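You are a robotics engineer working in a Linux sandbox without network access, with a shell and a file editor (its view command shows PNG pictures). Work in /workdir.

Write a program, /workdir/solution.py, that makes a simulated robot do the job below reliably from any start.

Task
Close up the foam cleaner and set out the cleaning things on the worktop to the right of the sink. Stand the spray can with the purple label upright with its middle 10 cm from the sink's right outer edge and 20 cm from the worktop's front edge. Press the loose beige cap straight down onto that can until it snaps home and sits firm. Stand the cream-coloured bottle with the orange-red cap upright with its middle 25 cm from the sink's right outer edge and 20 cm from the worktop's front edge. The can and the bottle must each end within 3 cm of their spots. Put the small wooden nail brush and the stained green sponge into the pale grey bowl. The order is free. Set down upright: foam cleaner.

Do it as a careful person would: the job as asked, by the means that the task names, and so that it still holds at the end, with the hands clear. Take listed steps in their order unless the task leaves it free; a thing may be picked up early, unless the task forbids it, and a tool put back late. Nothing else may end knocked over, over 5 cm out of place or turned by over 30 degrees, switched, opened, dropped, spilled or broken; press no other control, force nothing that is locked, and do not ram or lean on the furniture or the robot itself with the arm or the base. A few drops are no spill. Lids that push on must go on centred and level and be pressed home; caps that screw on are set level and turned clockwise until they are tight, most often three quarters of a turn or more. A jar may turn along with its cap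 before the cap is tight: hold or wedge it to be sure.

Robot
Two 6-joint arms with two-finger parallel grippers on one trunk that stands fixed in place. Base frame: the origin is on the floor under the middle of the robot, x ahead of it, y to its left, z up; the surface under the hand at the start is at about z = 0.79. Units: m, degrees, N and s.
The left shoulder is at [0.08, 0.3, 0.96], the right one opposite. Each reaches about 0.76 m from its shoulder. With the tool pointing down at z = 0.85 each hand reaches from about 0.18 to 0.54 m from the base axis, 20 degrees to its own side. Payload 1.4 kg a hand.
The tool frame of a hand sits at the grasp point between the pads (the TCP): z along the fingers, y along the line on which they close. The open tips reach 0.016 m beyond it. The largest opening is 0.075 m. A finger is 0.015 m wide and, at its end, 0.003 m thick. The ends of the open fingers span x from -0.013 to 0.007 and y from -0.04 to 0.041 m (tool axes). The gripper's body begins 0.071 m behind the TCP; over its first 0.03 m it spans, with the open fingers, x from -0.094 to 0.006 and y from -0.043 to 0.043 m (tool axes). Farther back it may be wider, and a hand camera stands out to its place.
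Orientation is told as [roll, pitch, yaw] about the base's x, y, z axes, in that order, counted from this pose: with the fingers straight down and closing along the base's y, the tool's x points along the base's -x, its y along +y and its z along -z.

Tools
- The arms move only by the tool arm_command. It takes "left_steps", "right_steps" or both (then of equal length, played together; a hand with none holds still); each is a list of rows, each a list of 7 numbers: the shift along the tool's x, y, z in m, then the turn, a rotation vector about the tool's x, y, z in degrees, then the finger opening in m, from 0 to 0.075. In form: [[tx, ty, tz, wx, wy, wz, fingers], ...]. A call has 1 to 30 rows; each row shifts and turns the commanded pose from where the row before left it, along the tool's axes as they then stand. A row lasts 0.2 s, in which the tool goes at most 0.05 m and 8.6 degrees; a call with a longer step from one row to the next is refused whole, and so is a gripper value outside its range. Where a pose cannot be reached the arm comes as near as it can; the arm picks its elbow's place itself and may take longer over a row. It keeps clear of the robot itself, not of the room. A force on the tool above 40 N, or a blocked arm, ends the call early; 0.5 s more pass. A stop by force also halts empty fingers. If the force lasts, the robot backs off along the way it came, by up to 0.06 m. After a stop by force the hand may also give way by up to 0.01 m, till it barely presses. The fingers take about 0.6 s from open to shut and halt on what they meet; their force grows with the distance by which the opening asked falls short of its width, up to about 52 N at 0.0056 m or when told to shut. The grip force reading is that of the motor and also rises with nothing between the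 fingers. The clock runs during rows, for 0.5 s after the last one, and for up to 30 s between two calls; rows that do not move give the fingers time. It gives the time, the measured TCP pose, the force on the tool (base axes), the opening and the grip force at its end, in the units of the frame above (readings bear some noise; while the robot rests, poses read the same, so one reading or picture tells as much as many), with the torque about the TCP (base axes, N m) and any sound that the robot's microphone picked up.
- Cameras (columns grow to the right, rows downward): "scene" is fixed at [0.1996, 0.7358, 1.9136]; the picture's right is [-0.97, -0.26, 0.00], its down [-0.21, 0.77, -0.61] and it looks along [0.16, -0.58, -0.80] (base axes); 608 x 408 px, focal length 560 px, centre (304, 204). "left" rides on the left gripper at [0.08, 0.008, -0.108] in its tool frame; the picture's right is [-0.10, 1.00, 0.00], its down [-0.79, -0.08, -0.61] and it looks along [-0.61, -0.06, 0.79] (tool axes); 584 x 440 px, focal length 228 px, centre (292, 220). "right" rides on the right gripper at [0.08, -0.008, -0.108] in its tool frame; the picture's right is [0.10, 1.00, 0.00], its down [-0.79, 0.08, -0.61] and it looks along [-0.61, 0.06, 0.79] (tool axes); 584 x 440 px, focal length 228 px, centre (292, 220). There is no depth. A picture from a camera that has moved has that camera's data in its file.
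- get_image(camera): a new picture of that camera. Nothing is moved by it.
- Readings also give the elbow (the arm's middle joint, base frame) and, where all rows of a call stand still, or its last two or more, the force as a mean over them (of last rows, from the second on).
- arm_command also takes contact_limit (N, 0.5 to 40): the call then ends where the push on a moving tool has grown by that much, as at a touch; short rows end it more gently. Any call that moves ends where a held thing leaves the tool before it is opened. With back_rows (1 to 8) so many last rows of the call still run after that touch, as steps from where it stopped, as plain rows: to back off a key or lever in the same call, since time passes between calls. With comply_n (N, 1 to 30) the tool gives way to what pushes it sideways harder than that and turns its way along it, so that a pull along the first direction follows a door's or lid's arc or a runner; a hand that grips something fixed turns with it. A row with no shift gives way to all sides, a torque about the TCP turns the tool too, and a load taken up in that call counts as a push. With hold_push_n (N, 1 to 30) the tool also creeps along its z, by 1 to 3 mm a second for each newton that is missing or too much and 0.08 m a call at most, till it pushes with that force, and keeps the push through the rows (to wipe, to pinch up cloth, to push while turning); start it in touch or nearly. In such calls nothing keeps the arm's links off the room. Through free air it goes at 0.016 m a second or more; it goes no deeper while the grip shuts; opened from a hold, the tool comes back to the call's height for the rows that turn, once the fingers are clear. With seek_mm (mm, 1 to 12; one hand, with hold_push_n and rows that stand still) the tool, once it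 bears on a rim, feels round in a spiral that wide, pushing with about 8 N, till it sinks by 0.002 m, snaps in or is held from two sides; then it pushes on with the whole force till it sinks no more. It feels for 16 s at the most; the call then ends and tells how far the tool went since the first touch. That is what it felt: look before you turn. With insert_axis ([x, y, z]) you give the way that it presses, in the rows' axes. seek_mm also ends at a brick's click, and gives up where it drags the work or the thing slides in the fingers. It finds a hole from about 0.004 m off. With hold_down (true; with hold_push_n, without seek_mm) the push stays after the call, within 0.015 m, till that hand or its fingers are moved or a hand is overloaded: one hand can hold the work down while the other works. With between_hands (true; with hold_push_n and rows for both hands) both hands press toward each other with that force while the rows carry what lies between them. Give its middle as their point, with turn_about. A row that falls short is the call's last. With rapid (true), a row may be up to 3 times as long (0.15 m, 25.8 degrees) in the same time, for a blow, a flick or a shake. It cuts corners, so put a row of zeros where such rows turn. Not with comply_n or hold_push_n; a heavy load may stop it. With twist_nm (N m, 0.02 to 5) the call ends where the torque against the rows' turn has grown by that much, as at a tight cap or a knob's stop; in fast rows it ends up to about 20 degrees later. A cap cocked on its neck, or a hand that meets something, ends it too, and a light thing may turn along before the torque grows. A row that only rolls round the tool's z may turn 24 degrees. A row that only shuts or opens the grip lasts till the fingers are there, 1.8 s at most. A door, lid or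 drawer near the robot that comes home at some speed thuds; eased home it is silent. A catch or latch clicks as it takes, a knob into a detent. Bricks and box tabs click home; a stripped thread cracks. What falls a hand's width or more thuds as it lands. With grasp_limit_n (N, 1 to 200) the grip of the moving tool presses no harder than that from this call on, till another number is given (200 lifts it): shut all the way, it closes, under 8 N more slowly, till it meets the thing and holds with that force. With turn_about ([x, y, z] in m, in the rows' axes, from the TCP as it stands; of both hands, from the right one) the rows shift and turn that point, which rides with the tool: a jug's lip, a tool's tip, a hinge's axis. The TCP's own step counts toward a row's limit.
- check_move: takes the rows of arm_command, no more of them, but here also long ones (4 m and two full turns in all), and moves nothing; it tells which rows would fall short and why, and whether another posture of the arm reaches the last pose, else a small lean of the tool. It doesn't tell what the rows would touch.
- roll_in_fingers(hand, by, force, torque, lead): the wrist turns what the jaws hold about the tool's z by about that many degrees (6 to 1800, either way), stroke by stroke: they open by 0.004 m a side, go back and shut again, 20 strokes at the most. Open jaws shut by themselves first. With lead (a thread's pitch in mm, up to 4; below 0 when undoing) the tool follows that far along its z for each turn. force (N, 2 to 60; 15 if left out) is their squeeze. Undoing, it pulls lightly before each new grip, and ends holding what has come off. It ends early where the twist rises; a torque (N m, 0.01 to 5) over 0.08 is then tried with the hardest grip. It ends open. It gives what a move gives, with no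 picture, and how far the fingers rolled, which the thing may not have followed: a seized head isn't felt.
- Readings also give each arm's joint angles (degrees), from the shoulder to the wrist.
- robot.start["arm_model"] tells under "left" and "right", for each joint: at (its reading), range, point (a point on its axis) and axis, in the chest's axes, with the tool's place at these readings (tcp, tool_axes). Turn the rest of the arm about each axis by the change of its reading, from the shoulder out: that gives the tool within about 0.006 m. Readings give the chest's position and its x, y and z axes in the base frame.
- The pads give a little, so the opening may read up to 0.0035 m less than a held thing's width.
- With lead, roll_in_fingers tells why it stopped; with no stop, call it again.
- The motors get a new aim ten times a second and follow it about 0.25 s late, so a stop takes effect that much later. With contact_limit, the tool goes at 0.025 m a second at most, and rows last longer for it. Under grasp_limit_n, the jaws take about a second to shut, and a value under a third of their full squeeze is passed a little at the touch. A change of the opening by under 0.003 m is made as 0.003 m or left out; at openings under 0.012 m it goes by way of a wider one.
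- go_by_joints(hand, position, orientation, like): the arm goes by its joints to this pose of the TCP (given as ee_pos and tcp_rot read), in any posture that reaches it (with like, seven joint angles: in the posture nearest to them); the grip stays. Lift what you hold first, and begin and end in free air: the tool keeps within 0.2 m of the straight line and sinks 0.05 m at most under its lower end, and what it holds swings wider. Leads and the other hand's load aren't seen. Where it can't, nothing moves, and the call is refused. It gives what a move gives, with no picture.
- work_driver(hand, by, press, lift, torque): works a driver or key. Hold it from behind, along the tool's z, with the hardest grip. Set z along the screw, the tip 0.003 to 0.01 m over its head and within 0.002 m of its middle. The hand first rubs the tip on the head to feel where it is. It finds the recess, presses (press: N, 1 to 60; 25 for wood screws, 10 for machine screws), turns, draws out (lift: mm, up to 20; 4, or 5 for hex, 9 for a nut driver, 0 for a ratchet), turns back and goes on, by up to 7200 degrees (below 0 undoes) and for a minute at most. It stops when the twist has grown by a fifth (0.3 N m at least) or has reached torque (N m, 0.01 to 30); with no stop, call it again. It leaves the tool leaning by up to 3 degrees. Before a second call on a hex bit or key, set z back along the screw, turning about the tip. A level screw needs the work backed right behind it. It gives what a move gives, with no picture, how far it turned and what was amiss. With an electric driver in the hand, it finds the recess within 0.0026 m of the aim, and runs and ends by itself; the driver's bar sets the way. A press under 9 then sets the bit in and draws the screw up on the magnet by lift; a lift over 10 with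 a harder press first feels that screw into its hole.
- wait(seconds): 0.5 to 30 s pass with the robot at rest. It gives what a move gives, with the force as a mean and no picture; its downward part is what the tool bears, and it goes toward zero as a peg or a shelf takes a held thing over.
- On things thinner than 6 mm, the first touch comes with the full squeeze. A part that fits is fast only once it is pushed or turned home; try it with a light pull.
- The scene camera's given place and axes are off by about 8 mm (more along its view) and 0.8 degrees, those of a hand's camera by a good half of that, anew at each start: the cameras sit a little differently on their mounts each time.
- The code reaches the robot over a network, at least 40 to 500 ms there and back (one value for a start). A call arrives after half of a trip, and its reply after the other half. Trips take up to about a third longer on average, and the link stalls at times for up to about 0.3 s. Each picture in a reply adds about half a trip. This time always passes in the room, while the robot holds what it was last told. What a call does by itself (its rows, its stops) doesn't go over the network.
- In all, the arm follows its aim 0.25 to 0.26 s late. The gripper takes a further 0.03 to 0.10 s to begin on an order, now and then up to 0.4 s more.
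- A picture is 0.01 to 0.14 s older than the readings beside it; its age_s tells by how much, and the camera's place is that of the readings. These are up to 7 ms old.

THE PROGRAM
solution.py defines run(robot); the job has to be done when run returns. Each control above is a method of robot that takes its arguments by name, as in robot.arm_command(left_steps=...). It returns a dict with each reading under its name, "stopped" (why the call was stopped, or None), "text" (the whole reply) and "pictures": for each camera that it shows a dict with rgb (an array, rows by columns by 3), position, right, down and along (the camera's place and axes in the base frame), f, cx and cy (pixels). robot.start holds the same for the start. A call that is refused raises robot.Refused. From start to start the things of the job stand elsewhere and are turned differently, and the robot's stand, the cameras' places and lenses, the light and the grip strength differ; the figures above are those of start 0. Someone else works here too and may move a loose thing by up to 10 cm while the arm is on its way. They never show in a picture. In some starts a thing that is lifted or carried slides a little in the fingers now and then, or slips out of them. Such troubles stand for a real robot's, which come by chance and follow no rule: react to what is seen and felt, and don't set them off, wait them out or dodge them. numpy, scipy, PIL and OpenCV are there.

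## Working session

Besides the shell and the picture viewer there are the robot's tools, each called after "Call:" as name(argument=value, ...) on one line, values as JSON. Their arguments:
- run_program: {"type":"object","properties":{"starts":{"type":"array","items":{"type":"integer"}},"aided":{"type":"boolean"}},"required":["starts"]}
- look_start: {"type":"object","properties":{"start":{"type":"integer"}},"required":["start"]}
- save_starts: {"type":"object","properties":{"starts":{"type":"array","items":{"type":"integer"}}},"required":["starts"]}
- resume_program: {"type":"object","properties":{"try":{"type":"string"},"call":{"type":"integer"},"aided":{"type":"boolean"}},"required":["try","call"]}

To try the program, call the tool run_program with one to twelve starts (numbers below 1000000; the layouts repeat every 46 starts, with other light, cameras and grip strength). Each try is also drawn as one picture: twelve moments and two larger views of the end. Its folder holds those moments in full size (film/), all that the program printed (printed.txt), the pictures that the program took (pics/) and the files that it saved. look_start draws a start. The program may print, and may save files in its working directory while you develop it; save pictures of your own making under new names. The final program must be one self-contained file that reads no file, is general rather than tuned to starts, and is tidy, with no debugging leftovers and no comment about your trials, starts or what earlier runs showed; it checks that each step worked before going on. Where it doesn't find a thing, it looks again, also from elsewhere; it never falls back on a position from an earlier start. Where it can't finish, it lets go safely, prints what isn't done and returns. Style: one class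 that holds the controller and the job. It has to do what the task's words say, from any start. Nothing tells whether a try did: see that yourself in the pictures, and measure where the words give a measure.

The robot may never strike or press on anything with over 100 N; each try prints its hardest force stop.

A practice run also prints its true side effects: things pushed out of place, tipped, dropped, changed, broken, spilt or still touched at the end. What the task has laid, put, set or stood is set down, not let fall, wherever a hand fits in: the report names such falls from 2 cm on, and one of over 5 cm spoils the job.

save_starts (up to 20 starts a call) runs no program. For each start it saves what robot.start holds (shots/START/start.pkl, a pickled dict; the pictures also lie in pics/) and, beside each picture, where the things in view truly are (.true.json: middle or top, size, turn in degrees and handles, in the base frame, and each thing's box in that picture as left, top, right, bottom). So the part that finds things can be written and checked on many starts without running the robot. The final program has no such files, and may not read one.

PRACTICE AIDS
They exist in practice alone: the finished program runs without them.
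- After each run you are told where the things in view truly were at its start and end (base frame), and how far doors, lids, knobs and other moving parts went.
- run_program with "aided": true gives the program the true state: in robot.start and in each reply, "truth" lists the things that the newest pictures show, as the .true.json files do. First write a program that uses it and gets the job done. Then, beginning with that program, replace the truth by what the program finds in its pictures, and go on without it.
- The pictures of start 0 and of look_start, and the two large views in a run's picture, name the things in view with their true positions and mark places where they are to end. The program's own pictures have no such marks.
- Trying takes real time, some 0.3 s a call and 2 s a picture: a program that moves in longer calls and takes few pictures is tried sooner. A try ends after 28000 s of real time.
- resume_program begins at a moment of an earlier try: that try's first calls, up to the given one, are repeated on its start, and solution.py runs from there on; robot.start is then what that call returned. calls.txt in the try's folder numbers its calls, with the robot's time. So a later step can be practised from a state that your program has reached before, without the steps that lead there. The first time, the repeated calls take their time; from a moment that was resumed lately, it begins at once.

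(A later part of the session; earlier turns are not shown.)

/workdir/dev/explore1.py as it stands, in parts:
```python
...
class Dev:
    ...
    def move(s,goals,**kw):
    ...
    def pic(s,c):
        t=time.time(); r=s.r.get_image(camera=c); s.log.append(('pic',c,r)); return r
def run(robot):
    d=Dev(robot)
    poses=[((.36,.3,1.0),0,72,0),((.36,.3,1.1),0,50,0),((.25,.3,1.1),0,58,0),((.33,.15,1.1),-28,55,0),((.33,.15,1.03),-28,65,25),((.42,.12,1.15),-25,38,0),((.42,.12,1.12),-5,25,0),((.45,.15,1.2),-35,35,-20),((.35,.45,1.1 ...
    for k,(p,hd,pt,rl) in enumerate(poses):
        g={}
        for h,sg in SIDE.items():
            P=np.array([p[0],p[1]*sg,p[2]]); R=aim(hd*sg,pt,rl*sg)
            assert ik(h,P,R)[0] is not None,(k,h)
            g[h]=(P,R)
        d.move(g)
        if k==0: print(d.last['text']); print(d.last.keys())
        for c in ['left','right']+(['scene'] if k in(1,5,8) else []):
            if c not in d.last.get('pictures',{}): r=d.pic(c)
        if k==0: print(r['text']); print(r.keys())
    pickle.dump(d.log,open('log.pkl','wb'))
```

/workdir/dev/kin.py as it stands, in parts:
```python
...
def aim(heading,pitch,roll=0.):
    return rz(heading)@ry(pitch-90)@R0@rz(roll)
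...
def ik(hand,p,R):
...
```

View /tmp/m1.png

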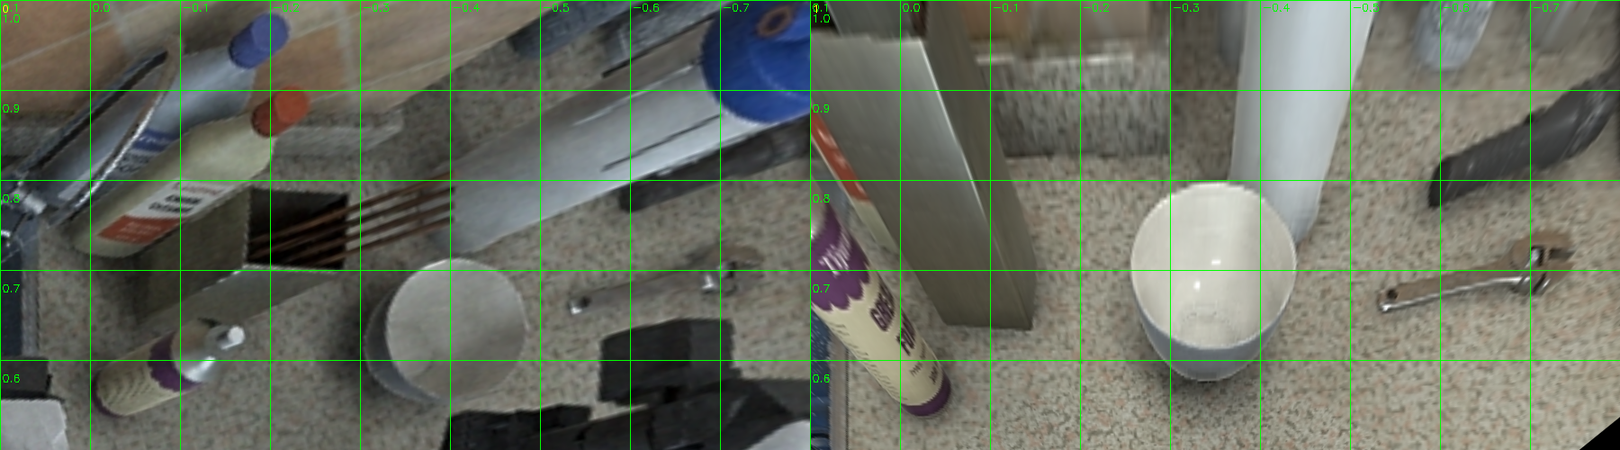

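```bash
cd /workdir
python3 - <<'E'
s=open('dev/explore1.py').read()
s=s[:s.index('def run(robot)')]
open('dev/devbase.py','w').write(s)
E
cat > dev/explore2.py <<'E'
SURVEY=[
 {'left':((.33,.30,1.00),0,75,0),'right':((.33,-.30,1.00),0,75,0)},
 {'left':((.28,.24,1.04),-45,66,10),'right':((.29,-.42,1.04),-20,70,0)},
 {'left':((.27,.16,1.04),-30,72,25),'right':((.27,-.18,1.04),25,70,-25)},
 {'left':((.37,.14,1.06),-32,50,0),'right':((.37,-.14,1.06),32,50,0)},
 {'left':((.45,.17,1.10),-5,30,0),'right':((.47,-.19,1.10),5,30,0)},
]
def run(robot):
    d=Dev(robot)
    for k,st in enumerate(SURVEY):
        g={h:(np.array(p),aim(hd,pt,rl)) for h,(p,hd,pt,rl) in st.items()}
        d.move(g)
        for c in ['left','right']+(['scene'] if k==1 else []): d.pic(c)
    pickle.dump(d.log,open('log.pkl','wb'))
E
cat dev/kin.py dev/devbase.py dev/explore2.py > solution.py; python3 - <<'E'
exec(open('solution.py').read())
for st in SURVEY:
    print([np.round(ik(h,np.array(p),aim(hd,pt,rl))[0]) for h,(p,hd,pt,rl) in st.items()])
E
```

```text
[array([  0.,  -5., 104.,  66.,  -0.,   0.]), array([  0.,  -5., 104.,  66.,  -0.,   0.])]
[array([-13., -20., 107.,  72.,  12.,  40.]), array([-28., -10., 100.,  70.,  -3.,  -8.])]
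[array([-38., -10., 100.,  72.,  -3.,  17.]), array([ 35., -14., 103.,  71.,   3., -16.])]
[array([-26.,  -8., 100.,  48.,   4.,   5.]), array([ 26.,  -8., 100.,  48.,  -4.,  -5.])]
[array([-24.,  -8., 103.,  26., -16., -10.]), array([ 19.,  -6., 102.,  25.,  12.,   7.])]
```

Call:
run_program(starts=[1,3,5,6,14,16,34,35,39,40,42,11])

```text
start 1: the program ran to its end; ended at 12 s after 16 calls; force stops 0; side effects: none; picture: runs/005_start1/film.png
truly, at the start (base frame, m): foam cleaner can middle [0.649, -0.033, 0.865], turned 77.0 degrees; sink-side worktop top [0.44, -0.16, 0.79], turned -90.0 degrees; cream cleaner bottle middle [0.737, -0.061, 0.911], turned -98.0 degrees; nail brush middle [0.345, -0.425, 0.807], turned -126.0 degrees; cleaning bowl middle [0.521, -0.557, 0.824], turned -171.0 degrees; old scouring sponge middle [0.35, -0.25, 0.808]; used sediment cartridge middle [0.456, 0.25, 0.729], turned -89.0 degrees; used granular carbon cartridge middle [0.488, 0.195, 0.726], turned -90.0 degrees; foam can cap middle [0.35, -0.08, 0.813], turned -90.0 degrees; dish cloth middle [0.598, 0.361, 0.745], its own corners [[0.54, 0.398, 0.755], [0.653, 0.395, 0.754], [0.654, 0.35, 0.657], [0.542, 0.342, 0.657]], 25% lying open; used sediment cartridge middle [0.464, 0.107, 0.727], turned -90.0 degrees; used carbon block cartridge middle [0.527, 0.135, 0.725], turned -80.0 degrees; chopstick middle [0.65, -0.175, 0.905], turned -90.0 degrees; chopstick middle [0.664, -0.176, 0.905], turned -90.0 degrees; chopstick middle [0.678, -0.177, 0.904], turned -90.0 degrees; chopstick holder middle [0.674, -0.149, 0.865], turned -94.0 degrees
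truly, at the end (base frame, m): foam cleaner can middle [0.649, -0.033, 0.865], turned 77.0 degrees; sink-side worktop top [0.44, -0.16, 0.79], turned -90.0 degrees; cream cleaner bottle middle [0.737, -0.061, 0.911], turned -98.0 degrees; nail brush middle [0.345, -0.425, 0.807], turned -126.0 degrees; cleaning bowl middle [0.521, -0.557, 0.824], turned -171.0 degrees; old scouring sponge middle [0.35, -0.25, 0.808]; chopstick middle [0.65, -0.175, 0.905], turned -90.0 degrees; chopstick middle [0.664, -0.176, 0.905], turned -90.0 degrees; foam can button middle [0.649, -0.033, 0.951], slid to -0.0 (shut 0.0, open 0.003); chopstick middle [0.678, -0.177, 0.904], turned -90.0 degrees; chopstick middle [0.691, -0.177, 0.904], turned -90.0 degrees; cream cleaner bottle cap middle [0.737, -0.061, 1.026], turned -98.0 degrees; chopstick holder middle [0.674, -0.149, 0.865], turned -94.0 degrees; mixer spout middle [0.714, 0.399, 1.089], turned to 0.0 degrees (shut 0.0, open 80.0); used granular carbon cartridge middle [0.488, 0.195, 0.726], turned -90.0 degrees; used sediment cartridge middle [0.464, 0.107, 0.727], turned -90.0 degrees
truly, parts that move: foam can button slides from 0 (shut) to 3 (open) mm: -0 at the start, -0 to -0 on the way, -0 at the end; mixer spout turns from 0 (shut) to 80 (open) degrees: 0 at the start, 0 to 0 on the way, 0 at the end
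move 1.31 1.6 None []
   left err mm [4.  0.4 0.1] deg [-0.2 -0.3  0. ] [0.2, 0.5, 1.8]
   right err mm [ 1.4 -1.2 -0.4] deg [-0.2  0.2 -0.1] [-0.6, 0.3, -2.6]
move 1.84 4.4 None []
   left err mm [2.5 0.5 0.7] deg [ 0.  -0.4  0.7] [2.5, 1.1, 0.5]
   right err mm [-1.   0.  -2.2] deg [ 0.1  0.2 -0.3] [-0.6, 1.4, -3.7]
move 2.2 7.7 None []
   left err mm [-0.4  0.8 -0.9] deg [-0.4  0.1 -0.4] [-0.9, 3.1, -2.3]
   right err mm [-3.3 -2.2 -2. ] deg [ 0.3  0.8 -0.5] [-1.9, -2.5, -2.7]
move 1.28 9.8 None []
   left err mm [-0.9  0.2  3.9] deg [ 0.2 -0.6 -0.3] [-3.5, 0.1, -1.1]
   right err mm [-3.1 -2.2 -2.4] deg [-0.6  0.6  0.2] [-2.4, -1.8, -2.5]
move 1.3 11.7 None []
   left err mm [-2.6 -0.9  3. ] deg [-0.1 -0.1 -0.6] [-1.0, 0.0, 1.9]
   right err mm [-2.5  1.7  3.6] deg [-0.1 -0.1  0.5] [1.0, 0.9, 2.1]

start 3: the program ran to its end; ended at 13 s after 16 calls; force stops 0; side effects: none; picture: runs/005_start3/film.png
truly, at the start (base frame, m): foam cleaner can middle [0.774, -0.174, 0.865], turned 126.0 degrees; sink-side worktop top [0.44, -0.16, 0.79], turned -90.0 degrees; cream cleaner bottle middle [0.737, -0.061, 0.911], turned -98.0 degrees; nail brush middle [0.371, -0.38, 0.807], turned 37.0 degrees; cleaning bowl middle [0.603, -0.442, 0.824], turned -111.0 degrees; old scouring sponge middle [0.35, -0.25, 0.808]; used sediment cartridge middle [0.456, 0.25, 0.729], turned -89.0 degrees; used granular carbon cartridge middle [0.488, 0.195, 0.726], turned -90.0 degrees; foam can cap middle [0.35, -0.08, 0.813], turned -90.0 degrees; dish cloth middle [0.598, 0.361, 0.745], its own corners [[0.54, 0.398, 0.755], [0.653, 0.395, 0.754], [0.654, 0.35, 0.657], [0.542, 0.342, 0.657]], 25% lying open; used sediment cartridge middle [0.464,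 0.107, 0.727], turned -90.0 degrees; used carbon block cartridge middle [0.527, 0.135, 0.725], turned -80.0 degrees; chopstick middle [0.65, -0.175, 0.905], turned -90.0 degrees; chopstick middle [0.664, -0.176, 0.905], turned -90.0 degrees; chopstick middle [0.678, -0.177, 0.904], turned -90.0 degrees; chopstick holder middle [0.674, -0.149, 0.865], turned -94.0 degrees
truly, at the end (base frame, m): foam cleaner can middle [0.774, -0.174, 0.865], turned 126.0 degrees; cream cleaner bottle middle [0.737, -0.061, 0.911], turned -98.0 degrees; cleaning bowl middle [0.603, -0.442, 0.824], turned -111.0 degrees; chopstick middle [0.65, -0.175, 0.905], turned -90.0 degrees; chopstick middle [0.664, -0.176, 0.905], turned -90.0 degrees; chopstick middle [0.678, -0.177, 0.904], turned -90.0 degrees; chopstick middle [0.691, -0.177, 0.904], turned -90.0 degrees; cream cleaner bottle cap middle [0.737, -0.061, 1.026], turned -98.0 degrees; foam can cap middle [0.35, -0.08, 0.813], turned -90.0 degrees; chopstick holder middle [0.674, -0.149, 0.865], turned -94.0 degrees; foam can button middle [0.774, -0.174, 0.951], slid to -0.0 (shut 0.0, open 0.003); mixer spout middle [0.714, 0.399, 1.089], turned to 0.0 degrees (shut 0.0, open 80.0); dish soap bottle cap middle [0.793, -0.034, 1.036], turned -96.0 degrees; used granular carbon cartridge middle [0.488, 0.195, 0.726], turned -90.0 degrees; used sediment cartridge middle [0.464, 0.107, 0.727], turned -90.0 degrees; mixer lever middle [0.716, 0.312, 0.876], turned to 0.0 degrees (shut 0.0, open 28.0)
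truly, parts that move: foam can button slides from 0 (shut) to 3 (open) mm: -0 at the start, -0 to -0 on the way, -0 at the end; mixer spout turns from 0 (shut) to 80 (open) degrees: 0 at the start, 0 to 0 on the way, 0 at the end; mixer lever turns from 0 (shut) to 28 (open) degrees: 0 at the start, 0 to 0 on the way, 0 at the end
move 1.34 1.7 None []
   left err mm [2.3 0.8 1.3] deg [-0.2 -0.4  0. ] [0.2, -0.5, -0.5]
   right err mm [ 4.4 -0.1 -0.4] deg [-0.1 -0.3 -0.1] [1.0, 0.4, 0.0]
move 2.27 4.6 None []
   left err mm [1.6 1.1 0.1] deg [ 0.2 -0.3  0.6] [-0.7, 1.5, -2.1]
   right err mm [-1.1  0.7 -2.4] deg [-0.1  0.3  0. ] [-1.1, 2.1, -2.6]
move 2.4 8.0 None []
   left err mm [-1.4 -0.2 -0.8] deg [-0.1 -0.1 -0.4] [0.5, 2.2, -1.4]
   right err mm [-2.2 -1.3 -0.6] deg [ 0.2  0.5 -0.4] [-1.9, -3.2, -4.5]
move 1.44 10.2 None []
   left err mm [-1.3  0.1  4.2] deg [ 0.2 -0.5 -0.1] [-0.6, -1.2, 2.0]
   right err mm [-3.5 -0.9  0.7] deg [-0.4 -0.2  0.3] [-3.8, -1.4, -3.0]
move 1.32 12.3 None []
   left err mm [-3.2 -1.2  2.9] deg [-0.2 -0.4 -0.5] [-0.3, -0.2, 2.1]
   right err mm [-3.7  1.2  1.8] deg [ 0.  -0.   0.8] [-3.3, -0.8, -2.1]

start 5: the program ran to its end; ended at 15 s after 16 calls; force stops 0; side effects: none; picture: runs/005_start5/film.png
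truly, at the start (base frame, m): foam cleaner can middle [0.679, 0.142, 0.865], turned -114.0 degrees; sink-side worktop top [0.44, 0.04, 0.79], turned -90.0 degrees; cream cleaner bottle middle [0.737, 0.139, 0.911], turned -98.0 degrees; nail brush middle [0.35, -0.154, 0.807], turned 141.0 degrees; cleaning bowl middle [0.509, -0.356, 0.824], turned -39.0 degrees; old scouring sponge middle [0.35, -0.05, 0.808]; used sediment cartridge middle [0.464, 0.307, 0.727], turned -90.0 degrees; foam can cap middle [0.35, 0.12, 0.813], turned -90.0 degrees; used granular carbon cartridge middle [0.488, 0.395, 0.726], turned -90.0 degrees; used carbon block cartridge middle [0.527, 0.335, 0.725], turned -80.0 degrees; used sediment cartridge middle [0.456, 0.45, 0.729], turned -89.0 degrees; foam can button middle [0.679, 0.142, 0.951], slid to -0.0 (shut 0.0, open 0.003); adjustable spanner middle [0.68, -0.48, 0.798], turned -78.0 degrees; dish cloth middle [0.598, 0.561, 0.745], its own corners [[0.54, 0.598, 0.755], [0.653, 0.595, 0.754], [0.654, 0.55, 0.657], [0.542, 0.542, 0.657]], 25% lying open; drinking tap lever middle [0.751, 0.243, 0.829], turned to 90.0 degrees (shut 0.0, open 90.0); chopstick holder middle [0.674, 0.051, 0.865], turned -94.0 degrees
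truly, at the end (base frame, m): foam cleaner can middle [0.679, 0.142, 0.865], turned -114.0 degrees; sink-side worktop top [0.44, 0.04, 0.79], turned -90.0 degrees; cream cleaner bottle middle [0.737, 0.139, 0.911], turned -98.0 degrees; nail brush middle [0.35, -0.154, 0.807], turned 141.0 degrees; cleaning bowl middle [0.509, -0.356, 0.824], turned -39.0 degrees; old scouring sponge middle [0.35, -0.05, 0.808]; foam can button middle [0.679, 0.142, 0.951], slid to -0.0 (shut 0.0, open 0.003); cream cleaner bottle cap middle [0.737, 0.139, 1.026], turned -98.0 degrees; foam can cap middle [0.35, 0.12, 0.813], turned -90.0 degrees; pre-filter head middle [0.77, -0.26, 1.087], turned -90.0 degrees; chopstick middle [0.65, 0.025, 0.905], turned -90.0 degrees; chopstick middle [0.664, 0.024, 0.905], turned -90.0 degrees; chopstick middle [0.678, 0.023, 0.904], turned -90.0 degrees; chopstick middle [0.691, 0.023, 0.904], turned -90.0 degrees; dish soap bottle cap middle [0.793, 0.166, 1.036], turned -96.0 degrees; pre-filter housing middle [0.77, -0.26, 0.928], turned -90.0 degrees
truly, parts that move: foam can button slides from 0 (shut) to 3 (open) mm: -0 at the start, -0 to -0 on the way, -0 at the end; drinking tap lever turns from 0 (shut) to 90 (open) degrees: 90 at the start, 90 to 90 on the way, 90 at the end
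move 1.43 1.6 None []
   left err mm [ 4.7 -0.1 -0.8] deg [ 0.2 -0.4 -0.1] [2.0, -0.3, 2.0]
   right err mm [ 1.9  0.  -0.7] deg [-0.2 -0.2  0. ] [4.9, -0.7, 2.2]
move 2.21 5.0 None []
   left err mm [ 1.2  1.2 -1.2] deg [0.2 0.1 0.7] [1.5, -0.3, 1.5]
   right err mm [ 0.1  0.7 -2.4] deg [ 0.1  0.3 -0.1] [0.5, 1.3, -2.2]
move 2.57 9.0 None []
   left err mm [-2.2  1.1 -2.4] deg [-0.   0.1 -0.1] [-1.3, 2.2, -1.9]
   right err mm [-3.  -1.1 -2. ] deg [ 0.3  0.4 -0.5] [-3.8, -2.3, -5.6]
move 1.63 11.6 None []
   left err mm [-1.4 -0.1  4.6] deg [ 0.6 -0.5 -0.3] [-1.5, 0.0, 0.5]
   right err mm [-3.6 -1.1 -2.8] deg [-0.6  0.3  0.1] [-4.2, -1.1, -3.5]
move 1.59 14.1 None []
   left err mm [-2.4 -1.5  2.6] deg [-0.1  0.  -0.6] [-2.5, -0.2, -0.3]
   right err mm [-2.8  1.   2.7] deg [-0.  -0.   0.6] [1.4, 0.7, 2.5]

start 6: the program ran to its end; ended at 12 s after 16 calls; force stops 0; side effects: none; picture: runs/005_start6/film.png
truly, at the start (base frame, m): foam cleaner can middle [0.631, -0.019, 0.867], turned 2.0 degrees; sink-side worktop top [0.44, -0.16, 0.79], turned -90.0 degrees; cream cleaner bottle middle [0.737, -0.061, 0.911], turned -98.0 degrees; nail brush middle [0.319, -0.373, 0.807], turned -86.0 degrees; cleaning bowl middle [0.57, -0.441, 0.824], turned -113.0 degrees; old scouring sponge middle [0.35, -0.25, 0.808]; used sediment cartridge middle [0.456, 0.25, 0.729], turned -89.0 degrees; used granular carbon cartridge middle [0.488, 0.195, 0.726], turned -90.0 degrees; foam can cap middle [0.35, -0.08, 0.813], turned -90.0 degrees; dish cloth middle [0.598, 0.361, 0.745], its own corners [[0.54, 0.398, 0.755], [0.653, 0.395, 0.754], [0.654, 0.35, 0.657], [0.542, 0.342, 0.657]], 25% lying open; used sediment cartridge middle [0.464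, 0.107, 0.727], turned -90.0 degrees; used carbon block cartridge middle [0.527, 0.135, 0.725], turned -80.0 degrees; chopstick middle [0.65, -0.175, 0.905], turned -90.0 degrees; chopstick middle [0.664, -0.176, 0.905], turned -90.0 degrees; chopstick middle [0.678, -0.177, 0.904], turned -90.0 degrees; chopstick holder middle [0.674, -0.149, 0.865], turned -94.0 degrees
truly, at the end (base frame, m): foam cleaner can middle [0.631, -0.019, 0.867], turned 2.0 degrees; sink-side worktop top [0.44, -0.16, 0.79], turned -90.0 degrees; cream cleaner bottle middle [0.737, -0.061, 0.911], turned -98.0 degrees; nail brush middle [0.319, -0.373, 0.807], turned -86.0 degrees; cleaning bowl middle [0.57, -0.441, 0.824], turned -113.0 degrees; old scouring sponge middle [0.35, -0.25, 0.808]; chopstick middle [0.65, -0.175, 0.905], turned -90.0 degrees; chopstick middle [0.664, -0.176, 0.905], turned -90.0 degrees; foam can button middle [0.631, -0.024, 0.952], slid to -0.0 (shut 0.0, open 0.003); chopstick middle [0.678, -0.177, 0.904], turned -90.0 degrees; chopstick middle [0.691, -0.177, 0.904], turned -90.0 degrees; cream cleaner bottle cap middle [0.737, -0.061, 1.026], turned -98.0 degrees; foam can cap middle [0.35, -0.08, 0.813], turned -90.0 degrees; chopstick holder middle [0.674, -0.149, 0.865], turned -94.0 degrees; mixer spout middle [0.714, 0.399, 1.089], turned to 0.0 degrees (shut 0.0, open 80.0); used granular carbon cartridge middle [0.488, 0.195, 0.726], turned -90.0 degrees
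truly, parts that move: foam can button slides from 0 (shut) to 3 (open) mm: -0 at the start, -0 to -0 on the way, -0 at the end; mixer spout turns from 0 (shut) to 80 (open) degrees: 0 at the start, 0 to 0 on the way, 0 at the end
move 1.29 1.6 None []
   left err mm [ 5.6  1.5 -0.6] deg [-0.1 -0.2 -0.1] [3.4, 0.8, 1.5]
   right err mm [ 3.8 -0.5 -0.4] deg [-0.1 -0.6  0.1] [1.8, -1.7, 0.2]
move 2.13 4.5 None []
   left err mm [1.8 0.4 0.2] deg [ 0.2 -0.1  0.7] [1.3, 1.5, 0.3]
   right err mm [1.2 0.9 0.1] deg [-0.1  0.  -0.3] [-1.1, 2.7, -5.0]
move 2.64 8.0 None []
   left err mm [-1.   0.3 -0.9] deg [-0.3 -0.1 -0. ] [-0.3, 3.5, -2.4]
   right err mm [-3.3 -0.2 -1.3] deg [ 0.   0.8 -0.5] [-2.0, -2.5, -3.1]
move 1.51 10.1 None []
   left err mm [-0.8  1.7  2.8] deg [ 0.2 -0.1 -0.5] [-2.7, 0.7, -2.3]
   right err mm [-1.5 -0.9  0.6] deg [-0.3 -0.2  0.3] [-1.4, -0.3, 0.4]
move 1.42 12.2 None []
   left err mm [-2.5  0.4  3.1] deg [ 0.2 -0.3 -0.5] [-1.3, 0.7, 2.0]
   right err mm [-1.4  1.   2.4] deg [ 0.1 -0.1  0.3] [1.0, 1.4, 2.6]

start 14: the program ran to its end; ended at 11 s after 16 calls; force stops 0; side effects: none; picture: runs/005_start14/film.png
truly, at the start (base frame, m): foam cleaner can middle [0.531, 0.17, 0.865], turned -82.0 degrees; sink-side worktop top [0.39, 0.09, 0.79], turned -90.0 degrees; cream cleaner bottle middle [0.687, 0.189, 0.911], turned -98.0 degrees; nail brush middle [0.281, -0.151, 0.807], turned -102.0 degrees; cleaning bowl middle [0.493, -0.32, 0.824], turned 0.0 degrees; old scouring sponge middle [0.3, 0.0, 0.808]; used sediment cartridge middle [0.414, 0.357, 0.727], turned -90.0 degrees; foam can cap middle [0.3, 0.17, 0.813], turned -90.0 degrees; foam can button middle [0.531, 0.17, 0.951], slid to -0.0 (shut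 0.0, open 0.003); used carbon block cartridge middle [0.477, 0.385, 0.725], turned -80.0 degrees; used granular carbon cartridge middle [0.438, 0.445, 0.726], turned -90.0 degrees; used sediment cartridge middle [0.406, 0.5, 0.729], turned -89.0 degrees; adjustable spanner middle [0.63, -0.43, 0.798], turned -78.0 degrees; chopstick holder middle [0.624, 0.101, 0.865], turned -94.0 degrees; chopstick middle [0.6, 0.075, 0.905], turned -90.0 degrees; drinking tap lever middle [0.701, 0.293, 0.829], turned to 90.0 degrees (shut 0.0, open 90.0)
truly, at the end (base frame, m): foam cleaner can middle [0.531, 0.17, 0.865], turned -82.0 degrees; sink-side worktop top [0.39, 0.09, 0.79], turned -90.0 degrees; cream cleaner bottle middle [0.687, 0.189, 0.911], turned -98.0 degrees; nail brush middle [0.281, -0.151, 0.807], turned -102.0 degrees; cleaning bowl middle [0.493, -0.32, 0.824], turned 0.0 degrees; old scouring sponge middle [0.3, 0.0, 0.808]; foam can button middle [0.531, 0.17, 0.951], slid to -0.0 (shut 0.0, open 0.003); pre-filter head middle [0.72, -0.21, 1.087], turned -90.0 degrees; cream cleaner bottle cap middle [0.687, 0.189, 1.026], turned -98.0 degrees; chopstick middle [0.6, 0.075, 0.905], turned -90.0 degrees; chopstick middle [0.614, 0.074, 0.905], turned -90.0 degrees; chopstick middle [0.628, 0.073, 0.904], turned -90.0 degrees; chopstick middle [0.641, 0.073, 0.904], turned -90.0 degrees; dish soap bottle cap middle [0.743, 0.216, 1.036], turned -96.0 degrees; pre-filter housing middle [0.72, -0.21, 0.928], turned -90.0 degrees; chopstick holder middle [0.624, 0.101, 0.865], turned -94.0 degrees
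truly, parts that move: foam can button slides from 0 (shut) to 3 (open) mm: -0 at the start, -0 to -0 on the way, -0 at the end; drinking tap lever turns from 0 (shut) to 90 (open) degrees: 90 at the start, 90 to 90 on the way, 90 at the end
move 1.3 1.6 None []
   left err mm [ 4.  -0.5  2. ] deg [-0.  -0.4 -0.2] [3.1, 0.8, 2.3]
   right err mm [5.4 0.  0.7] deg [0.3 0.  0.2] [-2.6, 0.2, -1.9]
move 1.86 4.3 None []
   left err mm [ 2.6  0.6 -2.3] deg [0.3 0.1 0.7] [1.1, 0.3, 0.6]
   right err mm [ 0.  -0.7 -1.8] deg [-0.1  0.2 -0.2] [-2.2, 3.5, -4.5]
move 2.19 7.5 None []
   left err mm [-0.9 -0.8 -1.7] deg [-0.  -0.  -0.1] [-1.2, 2.3, -2.6]
   right err mm [-1.6 -0.8 -1.7] deg [ 0.3  0.6 -0.6] [-2.6, -2.9, -4.7]
move 1.37 9.4 None []
   left err mm [-1.7  2.1  3.6] deg [ 0.2 -0.3 -0.2] [-2.1, 0.0, -1.8]
   right err mm [-3.8 -2.4 -0.3] deg [-0.6  0.3  0.3] [0.0, 1.5, 2.3]
move 1.39 11.3 None []
   left err mm [-2.5 -1.2  2.3] deg [ 0.1 -0.1 -0.5] [-3.0, 0.2, -1.9]
   right err mm [-2.9 -1.1  3.9] deg [ 0.2 -0.2  0.7] [-2.7, -0.4, -0.6]

start 16: the program ran to its end; ended at 20 s after 16 calls; force stops 0; side effects: none; picture: runs/005_start16/film.png
truly, at the start (base frame, m): foam cleaner can middle [0.543, 0.078, 0.865], turned -53.0 degrees; sink-side worktop top [0.44, -0.06, 0.79], turned -90.0 degrees; cream cleaner bottle middle [0.737, 0.039, 0.911], turned -98.0 degrees; nail brush middle [0.398, -0.277, 0.807], turned 176.0 degrees; cleaning bowl middle [0.562, -0.327, 0.824], turned -14.0 degrees; old scouring sponge middle [0.35, -0.15, 0.808]; used sediment cartridge middle [0.456, 0.35, 0.729], turned -89.0 degrees; used granular carbon cartridge middle [0.488, 0.295, 0.726], turned -90.0 degrees; used sediment cartridge middle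 [0.464, 0.207, 0.727], turned -90.0 degrees; used carbon block cartridge middle [0.527, 0.235, 0.725], turned -80.0 degrees; foam can button middle [0.543, 0.078, 0.951], slid to -0.0 (shut 0.0, open 0.003); foam can cap middle [0.35, 0.02, 0.813], turned -90.0 degrees; dish cloth middle [0.598, 0.461, 0.745], its own corners [[0.54, 0.498, 0.755], [0.653, 0.495, 0.754], [0.654, 0.45, 0.657], [0.542, 0.442, 0.657]], 25% lying open; chopstick middle [0.65, -0.075, 0.905], turned -90.0 degrees; chopstick middle [0.664, -0.076, 0.905], turned -90.0 degrees; top drawer middle [0.489, -0.522, 0.627], slid to 0.0 (shut 0.0, open 0.4)
truly, at the end (base frame, m): foam cleaner can middle [0.543, 0.078, 0.865], turned -53.0 degrees; sink-side worktop top [0.44, -0.06, 0.79], turned -90.0 degrees; cream cleaner bottle middle [0.737, 0.039, 0.911], turned -98.0 degrees; nail brush middle [0.398, -0.277, 0.807], turned 176.0 degrees; cleaning bowl middle [0.562, -0.327, 0.824], turned -14.0 degrees; old scouring sponge middle [0.35, -0.15, 0.808]; foam can button middle [0.543, 0.078, 0.951], slid to -0.0 (shut 0.0, open 0.003); chopstick middle [0.65, -0.075, 0.905], turned -90.0 degrees; chopstick middle [0.664, -0.076, 0.905], turned -90.0 degrees; chopstick middle [0.678, -0.077, 0.904], turned -90.0 degrees; chopstick middle [0.691, -0.077, 0.904], turned -90.0 degrees; cream cleaner bottle cap middle [0.737, 0.039, 1.026], turned -98.0 degrees; foam can cap middle [0.35, 0.02, 0.813], turned -90.0 degrees; pre-filter head middle [0.77, -0.36, 1.087], turned -90.0 degrees; chopstick holder middle [0.674, -0.049, 0.865], turned -94.0 degrees; dish soap bottle cap middle [0.793, 0.066, 1.036], turned -96.0 degrees
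truly, parts that move: foam can button slides from 0 (shut) to 3 (open) mm: -0 at the start, -0 to -0 on the way, -0 at the end; top drawer slides from 0 (shut) to 400 (open) mm: 0 at the start, 0 to 0 on the way, 0 at the end; mixer lever turns from 0 (shut) to 28 (open) degrees: 0 at the start, 0 to 0 on the way, 0 at the end
move 1.49 1.8 None []
   left err mm [ 2.8 -1.3 -1.5] deg [-0.2  0.1 -0.2] [0.7, 0.3, -2.0]
   right err mm [ 2.3 -0.4 -0.1] deg [-0.3 -0.3  0.2] [0.7, 0.3, -0.9]
move 2.5 6.0 None []
   left err mm [ 2.1  1.5 -1. ] deg [0.2 0.1 0.5] [1.1, 0.7, 0.4]
   right err mm [-0.7  0.2 -3.1] deg [-0.   0.4  0. ] [2.0, 0.8, -0.7]
move 2.88 11.3 None []
   left err mm [-1.2  0.4 -1. ] deg [-0.1  0.2 -0.4] [-0.9, 3.4, -2.4]
   right err mm [-2.  -1.5 -1.2] deg [ 0.1  0.6 -0.3] [-3.4, -2.6, -4.8]
move 1.89 14.9 None []
   left err mm [-1.9 -0.7  2.9] deg [ 0.3 -0.4 -0.4] [2.4, -1.1, 2.9]
   right err mm [-2.6 -2.4 -2.3] deg [-0.6  0.3  0.1] [-5.3, -1.1, -4.0]
move 1.73 18.3 None []
   left err mm [-2.9 -2.6  4.3] deg [ 0.2 -0.2 -0.9] [-1.4, 0.0, 0.5]
   right err mm [-2.9  0.5  1.7] deg [ 0.  -0.1  0.7] [-3.3, -0.4, -1.9]

start 34: the program ran to its end; ended at 12 s after 16 calls; force stops 0; side effects: none; picture: runs/005_start34/film.png
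truly, at the start (base frame, m): foam cleaner can middle [0.517, -0.137, 0.865], turned 100.0 degrees; sink-side worktop top [0.39, -0.16, 0.79], turned -90.0 degrees; cream cleaner bottle middle [0.687, -0.061, 0.911], turned -98.0 degrees; nail brush middle [0.348, -0.44, 0.807], turned -143.0 degrees; cleaning bowl middle [0.563, -0.389, 0.824], turned 10.0 degrees; old scouring sponge middle [0.3, -0.25, 0.808]; used sediment cartridge middle [0.406, 0.25, 0.729], turned -89.0 degrees; used granular carbon cartridge middle [0.438, 0.195, 0.726], turned -90.0 degrees; foam can button middle [0.517, -0.137, 0.951], slid to -0.0 (shut 0.0, open 0.003); dish cloth middle [0.548, 0.361, 0.745], its own corners [[0.49, 0.398, 0.755], [0.603, 0.395, 0.754], [0.604, 0.35, 0.657], [0.492, 0.342, 0.657]], 25% lying open; chopstick middle [0.6, -0.175, 0.905], turned -90.0 degrees; foam can cap middle [0.3, -0.08, 0.813], turned -90.0 degrees; used carbon block cartridge middle [0.477, 0.135, 0.725], turned -80.0 degrees; chopstick middle [0.614, -0.176, 0.905], turned -90.0 degrees; used sediment cartridge middle [0.414, 0.107, 0.727], turned -90.0 degrees; chopstick middle [0.628, -0.177, 0.904], turned -90.0 degrees
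truly, at the end (base frame, m): foam cleaner can middle [0.517, -0.137, 0.865], turned 100.0 degrees; cream cleaner bottle middle [0.687, -0.061, 0.911], turned -98.0 degrees; nail brush middle [0.348, -0.44, 0.807], turned -143.0 degrees; cleaning bowl middle [0.563, -0.389, 0.824], turned 10.0 degrees; old scouring sponge middle [0.3, -0.25, 0.808]; foam can button middle [0.517, -0.137, 0.951], slid to -0.0 (shut 0.0, open 0.003); chopstick middle [0.6, -0.175, 0.905], turned -90.0 degrees; chopstick middle [0.614, -0.176, 0.905], turned -90.0 degrees; chopstick middle [0.628, -0.177, 0.904], turned -90.0 degrees; chopstick middle [0.641, -0.177, 0.904], turned -90.0 degrees; cream cleaner bottle cap middle [0.687, -0.061, 1.026], turned -98.0 degrees; chopstick holder middle [0.624, -0.149, 0.865], turned -94.0 degrees; dish soap bottle cap middle [0.743, -0.034, 1.036], turned -96.0 degrees; mixer spout middle [0.664, 0.399, 1.089], turned to 0.0 degrees (shut 0.0, open 80.0); mixer lever middle [0.666, 0.312, 0.876], turned to 0.0 degrees (shut 0.0, open 28.0); pre-filter head middle [0.72, -0.46, 1.087], turned -90.0 degrees
truly, parts that move: foam can button slides from 0 (shut) to 3 (open) mm: -0 at the start, -0 to -0 on the way, -0 at the end; mixer spout turns from 0 (shut) to 80 (open) degrees: 0 at the start, 0 to 0 on the way, 0 at the end; mixer lever turns from 0 (shut) to 28 (open) degrees: 0 at the start, 0 to 0 on the way, 0 at the end
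move 1.25 1.6 None []
   left err mm [ 3.4 -2.4  0.6] deg [-0.2 -0.5 -0.5] [4.0, 0.3, 1.0]
   right err mm [ 3.4  1.3 -1.1] deg [ 0.3 -0.1  0.4] [0.4, -0.9, -0.9]
move 1.98 4.5 None []
   left err mm [ 1.2  2.2 -0.2] deg [ 0.3 -0.   0.6] [0.4, -0.6, -0.8]
   right err mm [ 0.1  0.5 -3.5] deg [-0.3  0.4  0.1] [0.2, 1.5, -1.7]
move 2.37 7.8 None []
   left err mm [-2.   0.6 -1.4] deg [-0.4 -0.  -0. ] [-1.3, 3.3, -2.4]
   right err mm [-0.5 -0.4 -1.4] deg [ 0.3  0.4 -0.5] [-2.0, -2.4, -3.9]
move 1.29 9.9 None []
   left err mm [-2.5  1.1  2.9] deg [ 0.4 -0.2 -0.3] [0.7, -2.0, 2.0]
   right err mm [-1.2 -2.6 -2.3] deg [-0.7  0.3  0.3] [-3.7, 0.2, -3.8]
move 1.32 11.9 None []
   left err mm [-2.  -0.4  3.9] deg [ 0.2 -0.  -0.9] [-0.3, 0.3, 2.1]
   right err mm [-1.4  2.7  3.9] deg [-0.1 -0.1  0.7] [2.6, 1.7, 3.8]

start 35: the program ran to its end; ended at 14 s after 16 calls; force stops 0; side effects: none; picture: runs/005_start35/film.png
truly, at the start (base frame, m): foam cleaner can middle [0.601, 0.114, 0.865], turned -112.0 degrees; sink-side worktop top [0.39, -0.01, 0.79], turned -90.0 degrees; cream cleaner bottle middle [0.687, 0.089, 0.911], turned -98.0 degrees; nail brush middle [0.314, -0.221, 0.807], turned -53.0 degrees; cleaning bowl middle [0.526, -0.241, 0.824], turned 85.0 degrees; old scouring sponge middle [0.3, -0.1, 0.808]; used sediment cartridge middle [0.414, 0.257, 0.727], turned -90.0 degrees; used granular carbon cartridge middle [0.438, 0.345, 0.726], turned -90.0 degrees; used carbon block cartridge middle [0.477, 0.285, 0.725], turned -80.0 degrees; used sediment cartridge middle [0.406, 0.4, 0.729], turned -89.0 degrees; foam can button middle [0.601, 0.114, 0.951], slid to -0.0 (shut 0.0, open 0.003); dish cloth middle [0.548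, 0.511, 0.745], its own corners [[0.49, 0.548, 0.755], [0.603, 0.545, 0.754], [0.604, 0.5, 0.657], [0.492, 0.492, 0.657]], 25% lying open; pre-filter housing middle [0.72, -0.31, 0.928], turned -90.0 degrees; drinking tap lever middle [0.701, 0.193, 0.829], turned to 90.0 degrees (shut 0.0, open 90.0); chopstick middle [0.6, -0.025, 0.905], turned -90.0 degrees; chopstick middle [0.614, -0.026, 0.905], turned -90.0 degrees
truly, at the end (base frame, m): foam cleaner can middle [0.601, 0.114, 0.865], turned -112.0 degrees; sink-side worktop top [0.39, -0.01, 0.79], turned -90.0 degrees; cream cleaner bottle middle [0.687, 0.089, 0.911], turned -98.0 degrees; nail brush middle [0.314, -0.221, 0.807], turned -53.0 degrees; cleaning bowl middle [0.526, -0.241, 0.824], turned 85.0 degrees; old scouring sponge middle [0.3, -0.1, 0.808]; foam can button middle [0.601, 0.114, 0.951], slid to -0.0 (shut 0.0, open 0.003); cream cleaner bottle cap middle [0.687, 0.089, 1.026], turned -98.0 degrees; chopstick middle [0.6, -0.025, 0.905], turned -90.0 degrees; pre-filter head middle [0.72, -0.31, 1.087], turned -90.0 degrees; chopstick middle [0.614, -0.026, 0.905], turned -90.0 degrees; chopstick middle [0.628, -0.027, 0.904], turned -90.0 degrees; chopstick middle [0.641, -0.027, 0.904], turned -90.0 degrees; dish soap bottle cap middle [0.743, 0.116, 1.036], turned -96.0 degrees; foam can cap middle [0.3, 0.07, 0.813], turned -90.0 degrees; pre-filter housing middle [0.72, -0.31, 0.928], turned -90.0 degrees
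truly, parts that move: foam can button slides from 0 (shut) to 3 (open) mm: -0 at the start, -0 to -0 on the way, -0 at the end; drinking tap lever turns from 0 (shut) to 90 (open) degrees: 90 at the start, 90 to 90 on the way, 90 at the end; top drawer slides from 0 (shut) to 400 (open) mm: 0 at the start, 0 to 0 on the way, 0 at the end
move 1.31 1.7 None []
   left err mm [ 3.  -1.5 -1.7] deg [ 0.   0.  -0.2] [3.1, -0.3, 2.2]
   right err mm [ 5.6 -1.   1. ] deg [-0.1 -0.4 -0.1] [3.0, -0.5, 2.0]
move 2.31 5.0 None []
   left err mm [2.3 1.2 0.1] deg [ 0.5 -0.3  0.6] [4.1, 0.0, 2.4]
   right err mm [-0.9  0.6 -3. ] deg [0.3 0.6 0. ] [-2.2, 1.1, -4.4]
move 2.57 8.9 None []
   left err mm [-0.8 -0.4 -0.8] deg [ 0.1 -0.  -0.3] [-2.2, 2.2, -4.0]
   right err mm [-1.3 -0.4 -0.7] deg [ 0.3  0.6 -0.4] [-0.4, -2.1, -1.3]
move 1.61 11.4 None []
   left err mm [-0.4 -0.7  1.2] deg [ 0.6 -0.1 -0.4] [-1.4, 0.3, -0.6]
   right err mm [-2.9 -1.  -0.5] deg [-0.4  0.3  0.1] [1.2, 2.4, 1.8]
move 1.56 13.8 None []
   left err mm [-1.8 -1.3  3.3] deg [ 0.1 -0.1 -0.5] [-1.7, 0.1, -0.6]
   right err mm [-3.   1.4  1.9] deg [-0.2  0.5  0.5] [-2.9, 0.5, -1.2]

start 39: the program ran to its end; ended at 16 s after 16 calls; force stops 0; side effects: none; picture: runs/005_start39/film.png
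truly, at the start (base frame, m): foam cleaner can middle [0.564, -0.088, 0.865], turned -104.0 degrees; sink-side worktop top [0.44, -0.21, 0.79], turned -90.0 degrees; cream cleaner bottle middle [0.737, -0.111, 0.911], turned -98.0 degrees; nail brush middle [0.313, -0.436, 0.807], turned 18.0 degrees; cleaning bowl middle [0.583, -0.461, 0.824], turned -6.0 degrees; old scouring sponge middle [0.35, -0.3, 0.808]; foam can cap middle [0.35, -0.13, 0.813], turned -90.0 degrees; used sediment cartridge middle [0.456, 0.2, 0.729], turned -89.0 degrees; used granular carbon cartridge middle [0.488, 0.145, 0.726], turned -90.0 degrees; dish cloth middle [0.598, 0.311, 0.745], its own corners [[0.54, 0.348, 0.755], [0.653, 0.345, 0.754], [0.654, 0.3, 0.657], [0.542, 0.292, 0.657]], 25% lying open; chopstick middle [0.65, -0.225, 0.905], turned -90.0 degrees; chopstick middle [0.664, -0.226, 0.905], turned -90.0 degrees; foam can button middle [0.564, -0.088, 0.951], slid to -0.0 (shut 0.0, open 0.003); chopstick middle [0.678, -0.227, 0.904], turned -90.0 degrees; chopstick holder middle [0.674, -0.199, 0.865], turned -94.0 degrees; used sediment cartridge middle [0.464, 0.057, 0.727], turned -90.0 degrees
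truly, at the end (base frame, m): foam cleaner can middle [0.564, -0.088, 0.865], turned -104.0 degrees; cream cleaner bottle middle [0.737, -0.111, 0.911], turned -98.0 degrees; nail brush middle [0.313, -0.436, 0.807], turned 18.0 degrees; cleaning bowl middle [0.583, -0.461, 0.824], turned -6.0 degrees; foam can button middle [0.564, -0.088, 0.951], slid to -0.0 (shut 0.0, open 0.003); chopstick middle [0.65, -0.225, 0.905], turned -90.0 degrees; chopstick middle [0.664, -0.226, 0.905], turned -90.0 degrees; chopstick middle [0.678, -0.227, 0.904], turned -90.0 degrees; cream cleaner bottle cap middle [0.737, -0.111, 1.026], turned -98.0 degrees; chopstick middle [0.691, -0.227, 0.904], turned -90.0 degrees; foam can cap middle [0.35, -0.13, 0.813], turned -90.0 degrees; chopstick holder middle [0.674, -0.199, 0.865], turned -94.0 degrees; mixer spout middle [0.714, 0.349, 1.089], turned to 0.0 degrees (shut 0.0, open 80.0); dish soap bottle cap middle [0.793, -0.084, 1.036], turned -96.0 degrees; mixer lever middle [0.716, 0.262, 0.876], turned to 0.0 degrees (shut 0.0, open 28.0); used granular carbon cartridge middle [0.488, 0.145, 0.726], turned -90.0 degrees
truly, parts that move: foam can button slides from 0 (shut) to 3 (open) mm: -0 at the start, -0 to -0 on the way, -0 at the end; mixer spout turns from 0 (shut) to 80 (open) degrees: 0 at the start, 0 to 0 on the way, 0 at the end; mixer lever turns from 0 (shut) to 28 (open) degrees: 0 at the start, 0 to 0 on the way, 0 at the end
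move 1.4 1.7 None []
   left err mm [ 1.3 -1.   0.9] deg [-0.2 -0.2 -0.3] [1.0, 0.7, -1.3]
   right err mm [ 4.5 -0.3  0. ] deg [-0.3  0.1  0.2] [3.0, 0.6, 0.8]
move 2.14 5.2 None []
   left err mm [ 1.6  0.8 -1. ] deg [ 0.4 -0.2  0.9] [3.2, -0.4, 0.8]
   right err mm [-0.5 -0.4 -3.1] deg [0.1 0.6 0.2] [-0.2, 1.5, -1.5]
move 2.56 9.5 None []
   left err mm [-0.9  1.  -1.8] deg [-0.1  0.1 -0.3] [0.3, 0.5, -1.0]
   right err mm [-2.2 -2.  -0.9] deg [ 0.2  0.4 -0.6] [-2.6, -3.4, -3.5]
move 1.59 12.2 None []
   left err mm [-1.7 -0.4  4.6] deg [ 0.2 -0.7 -0.1] [-1.4, 0.3, -0.1]
   right err mm [-1.7 -1.8  0. ] deg [-0.2  0.2  0. ] [-2.4, 0.0, -1.8]
move 1.55 14.9 None []
   left err mm [-4.  -0.8  3.3] deg [-0.   0.  -0.4] [-0.8, 0.2, 1.1]
   right err mm [-2.7  0.1  1.2] deg [-0.3  0.5  0.7] [-4.7, 0.2, -3.4]

start 40: the program ran to its end; ended at 12 s after 16 calls; force stops 0; side effects: none; picture: runs/005_start40/film.png
truly, at the start (base frame, m): foam cleaner can middle [0.596, 0.226, 0.865], turned 32.0 degrees; sink-side worktop top [0.39, 0.09, 0.79], turned -90.0 degrees; cream cleaner bottle middle [0.687, 0.189, 0.911], turned -98.0 degrees; nail brush middle [0.268, -0.101, 0.807], turned -129.0 degrees; cleaning bowl middle [0.537, -0.17, 0.824], turned 117.0 degrees; old scouring sponge middle [0.3, 0.0, 0.808]; used sediment cartridge middle [0.414, 0.357, 0.727], turned -90.0 degrees; foam can cap middle [0.3, 0.17, 0.813], turned -90.0 degrees; used carbon block cartridge middle [0.477, 0.385, 0.725], turned -80.0 degrees; used granular carbon cartridge middle [0.438, 0.445, 0.726], turned -90.0 degrees; used sediment cartridge middle [0.406, 0.5, 0.729], turned -89.0 degrees; top drawer middle [0.439, -0.372, 0.627], slid to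 0.0 (shut 0.0, open 0.4); adjustable spanner middle [0.63, -0.43, 0.798], turned -78.0 degrees; chopstick holder middle [0.624, 0.101, 0.865], turned -94.0 degrees; chopstick middle [0.6, 0.075, 0.905], turned -90.0 degrees; chopstick middle [0.614, 0.074, 0.905], turned -90.0 degrees
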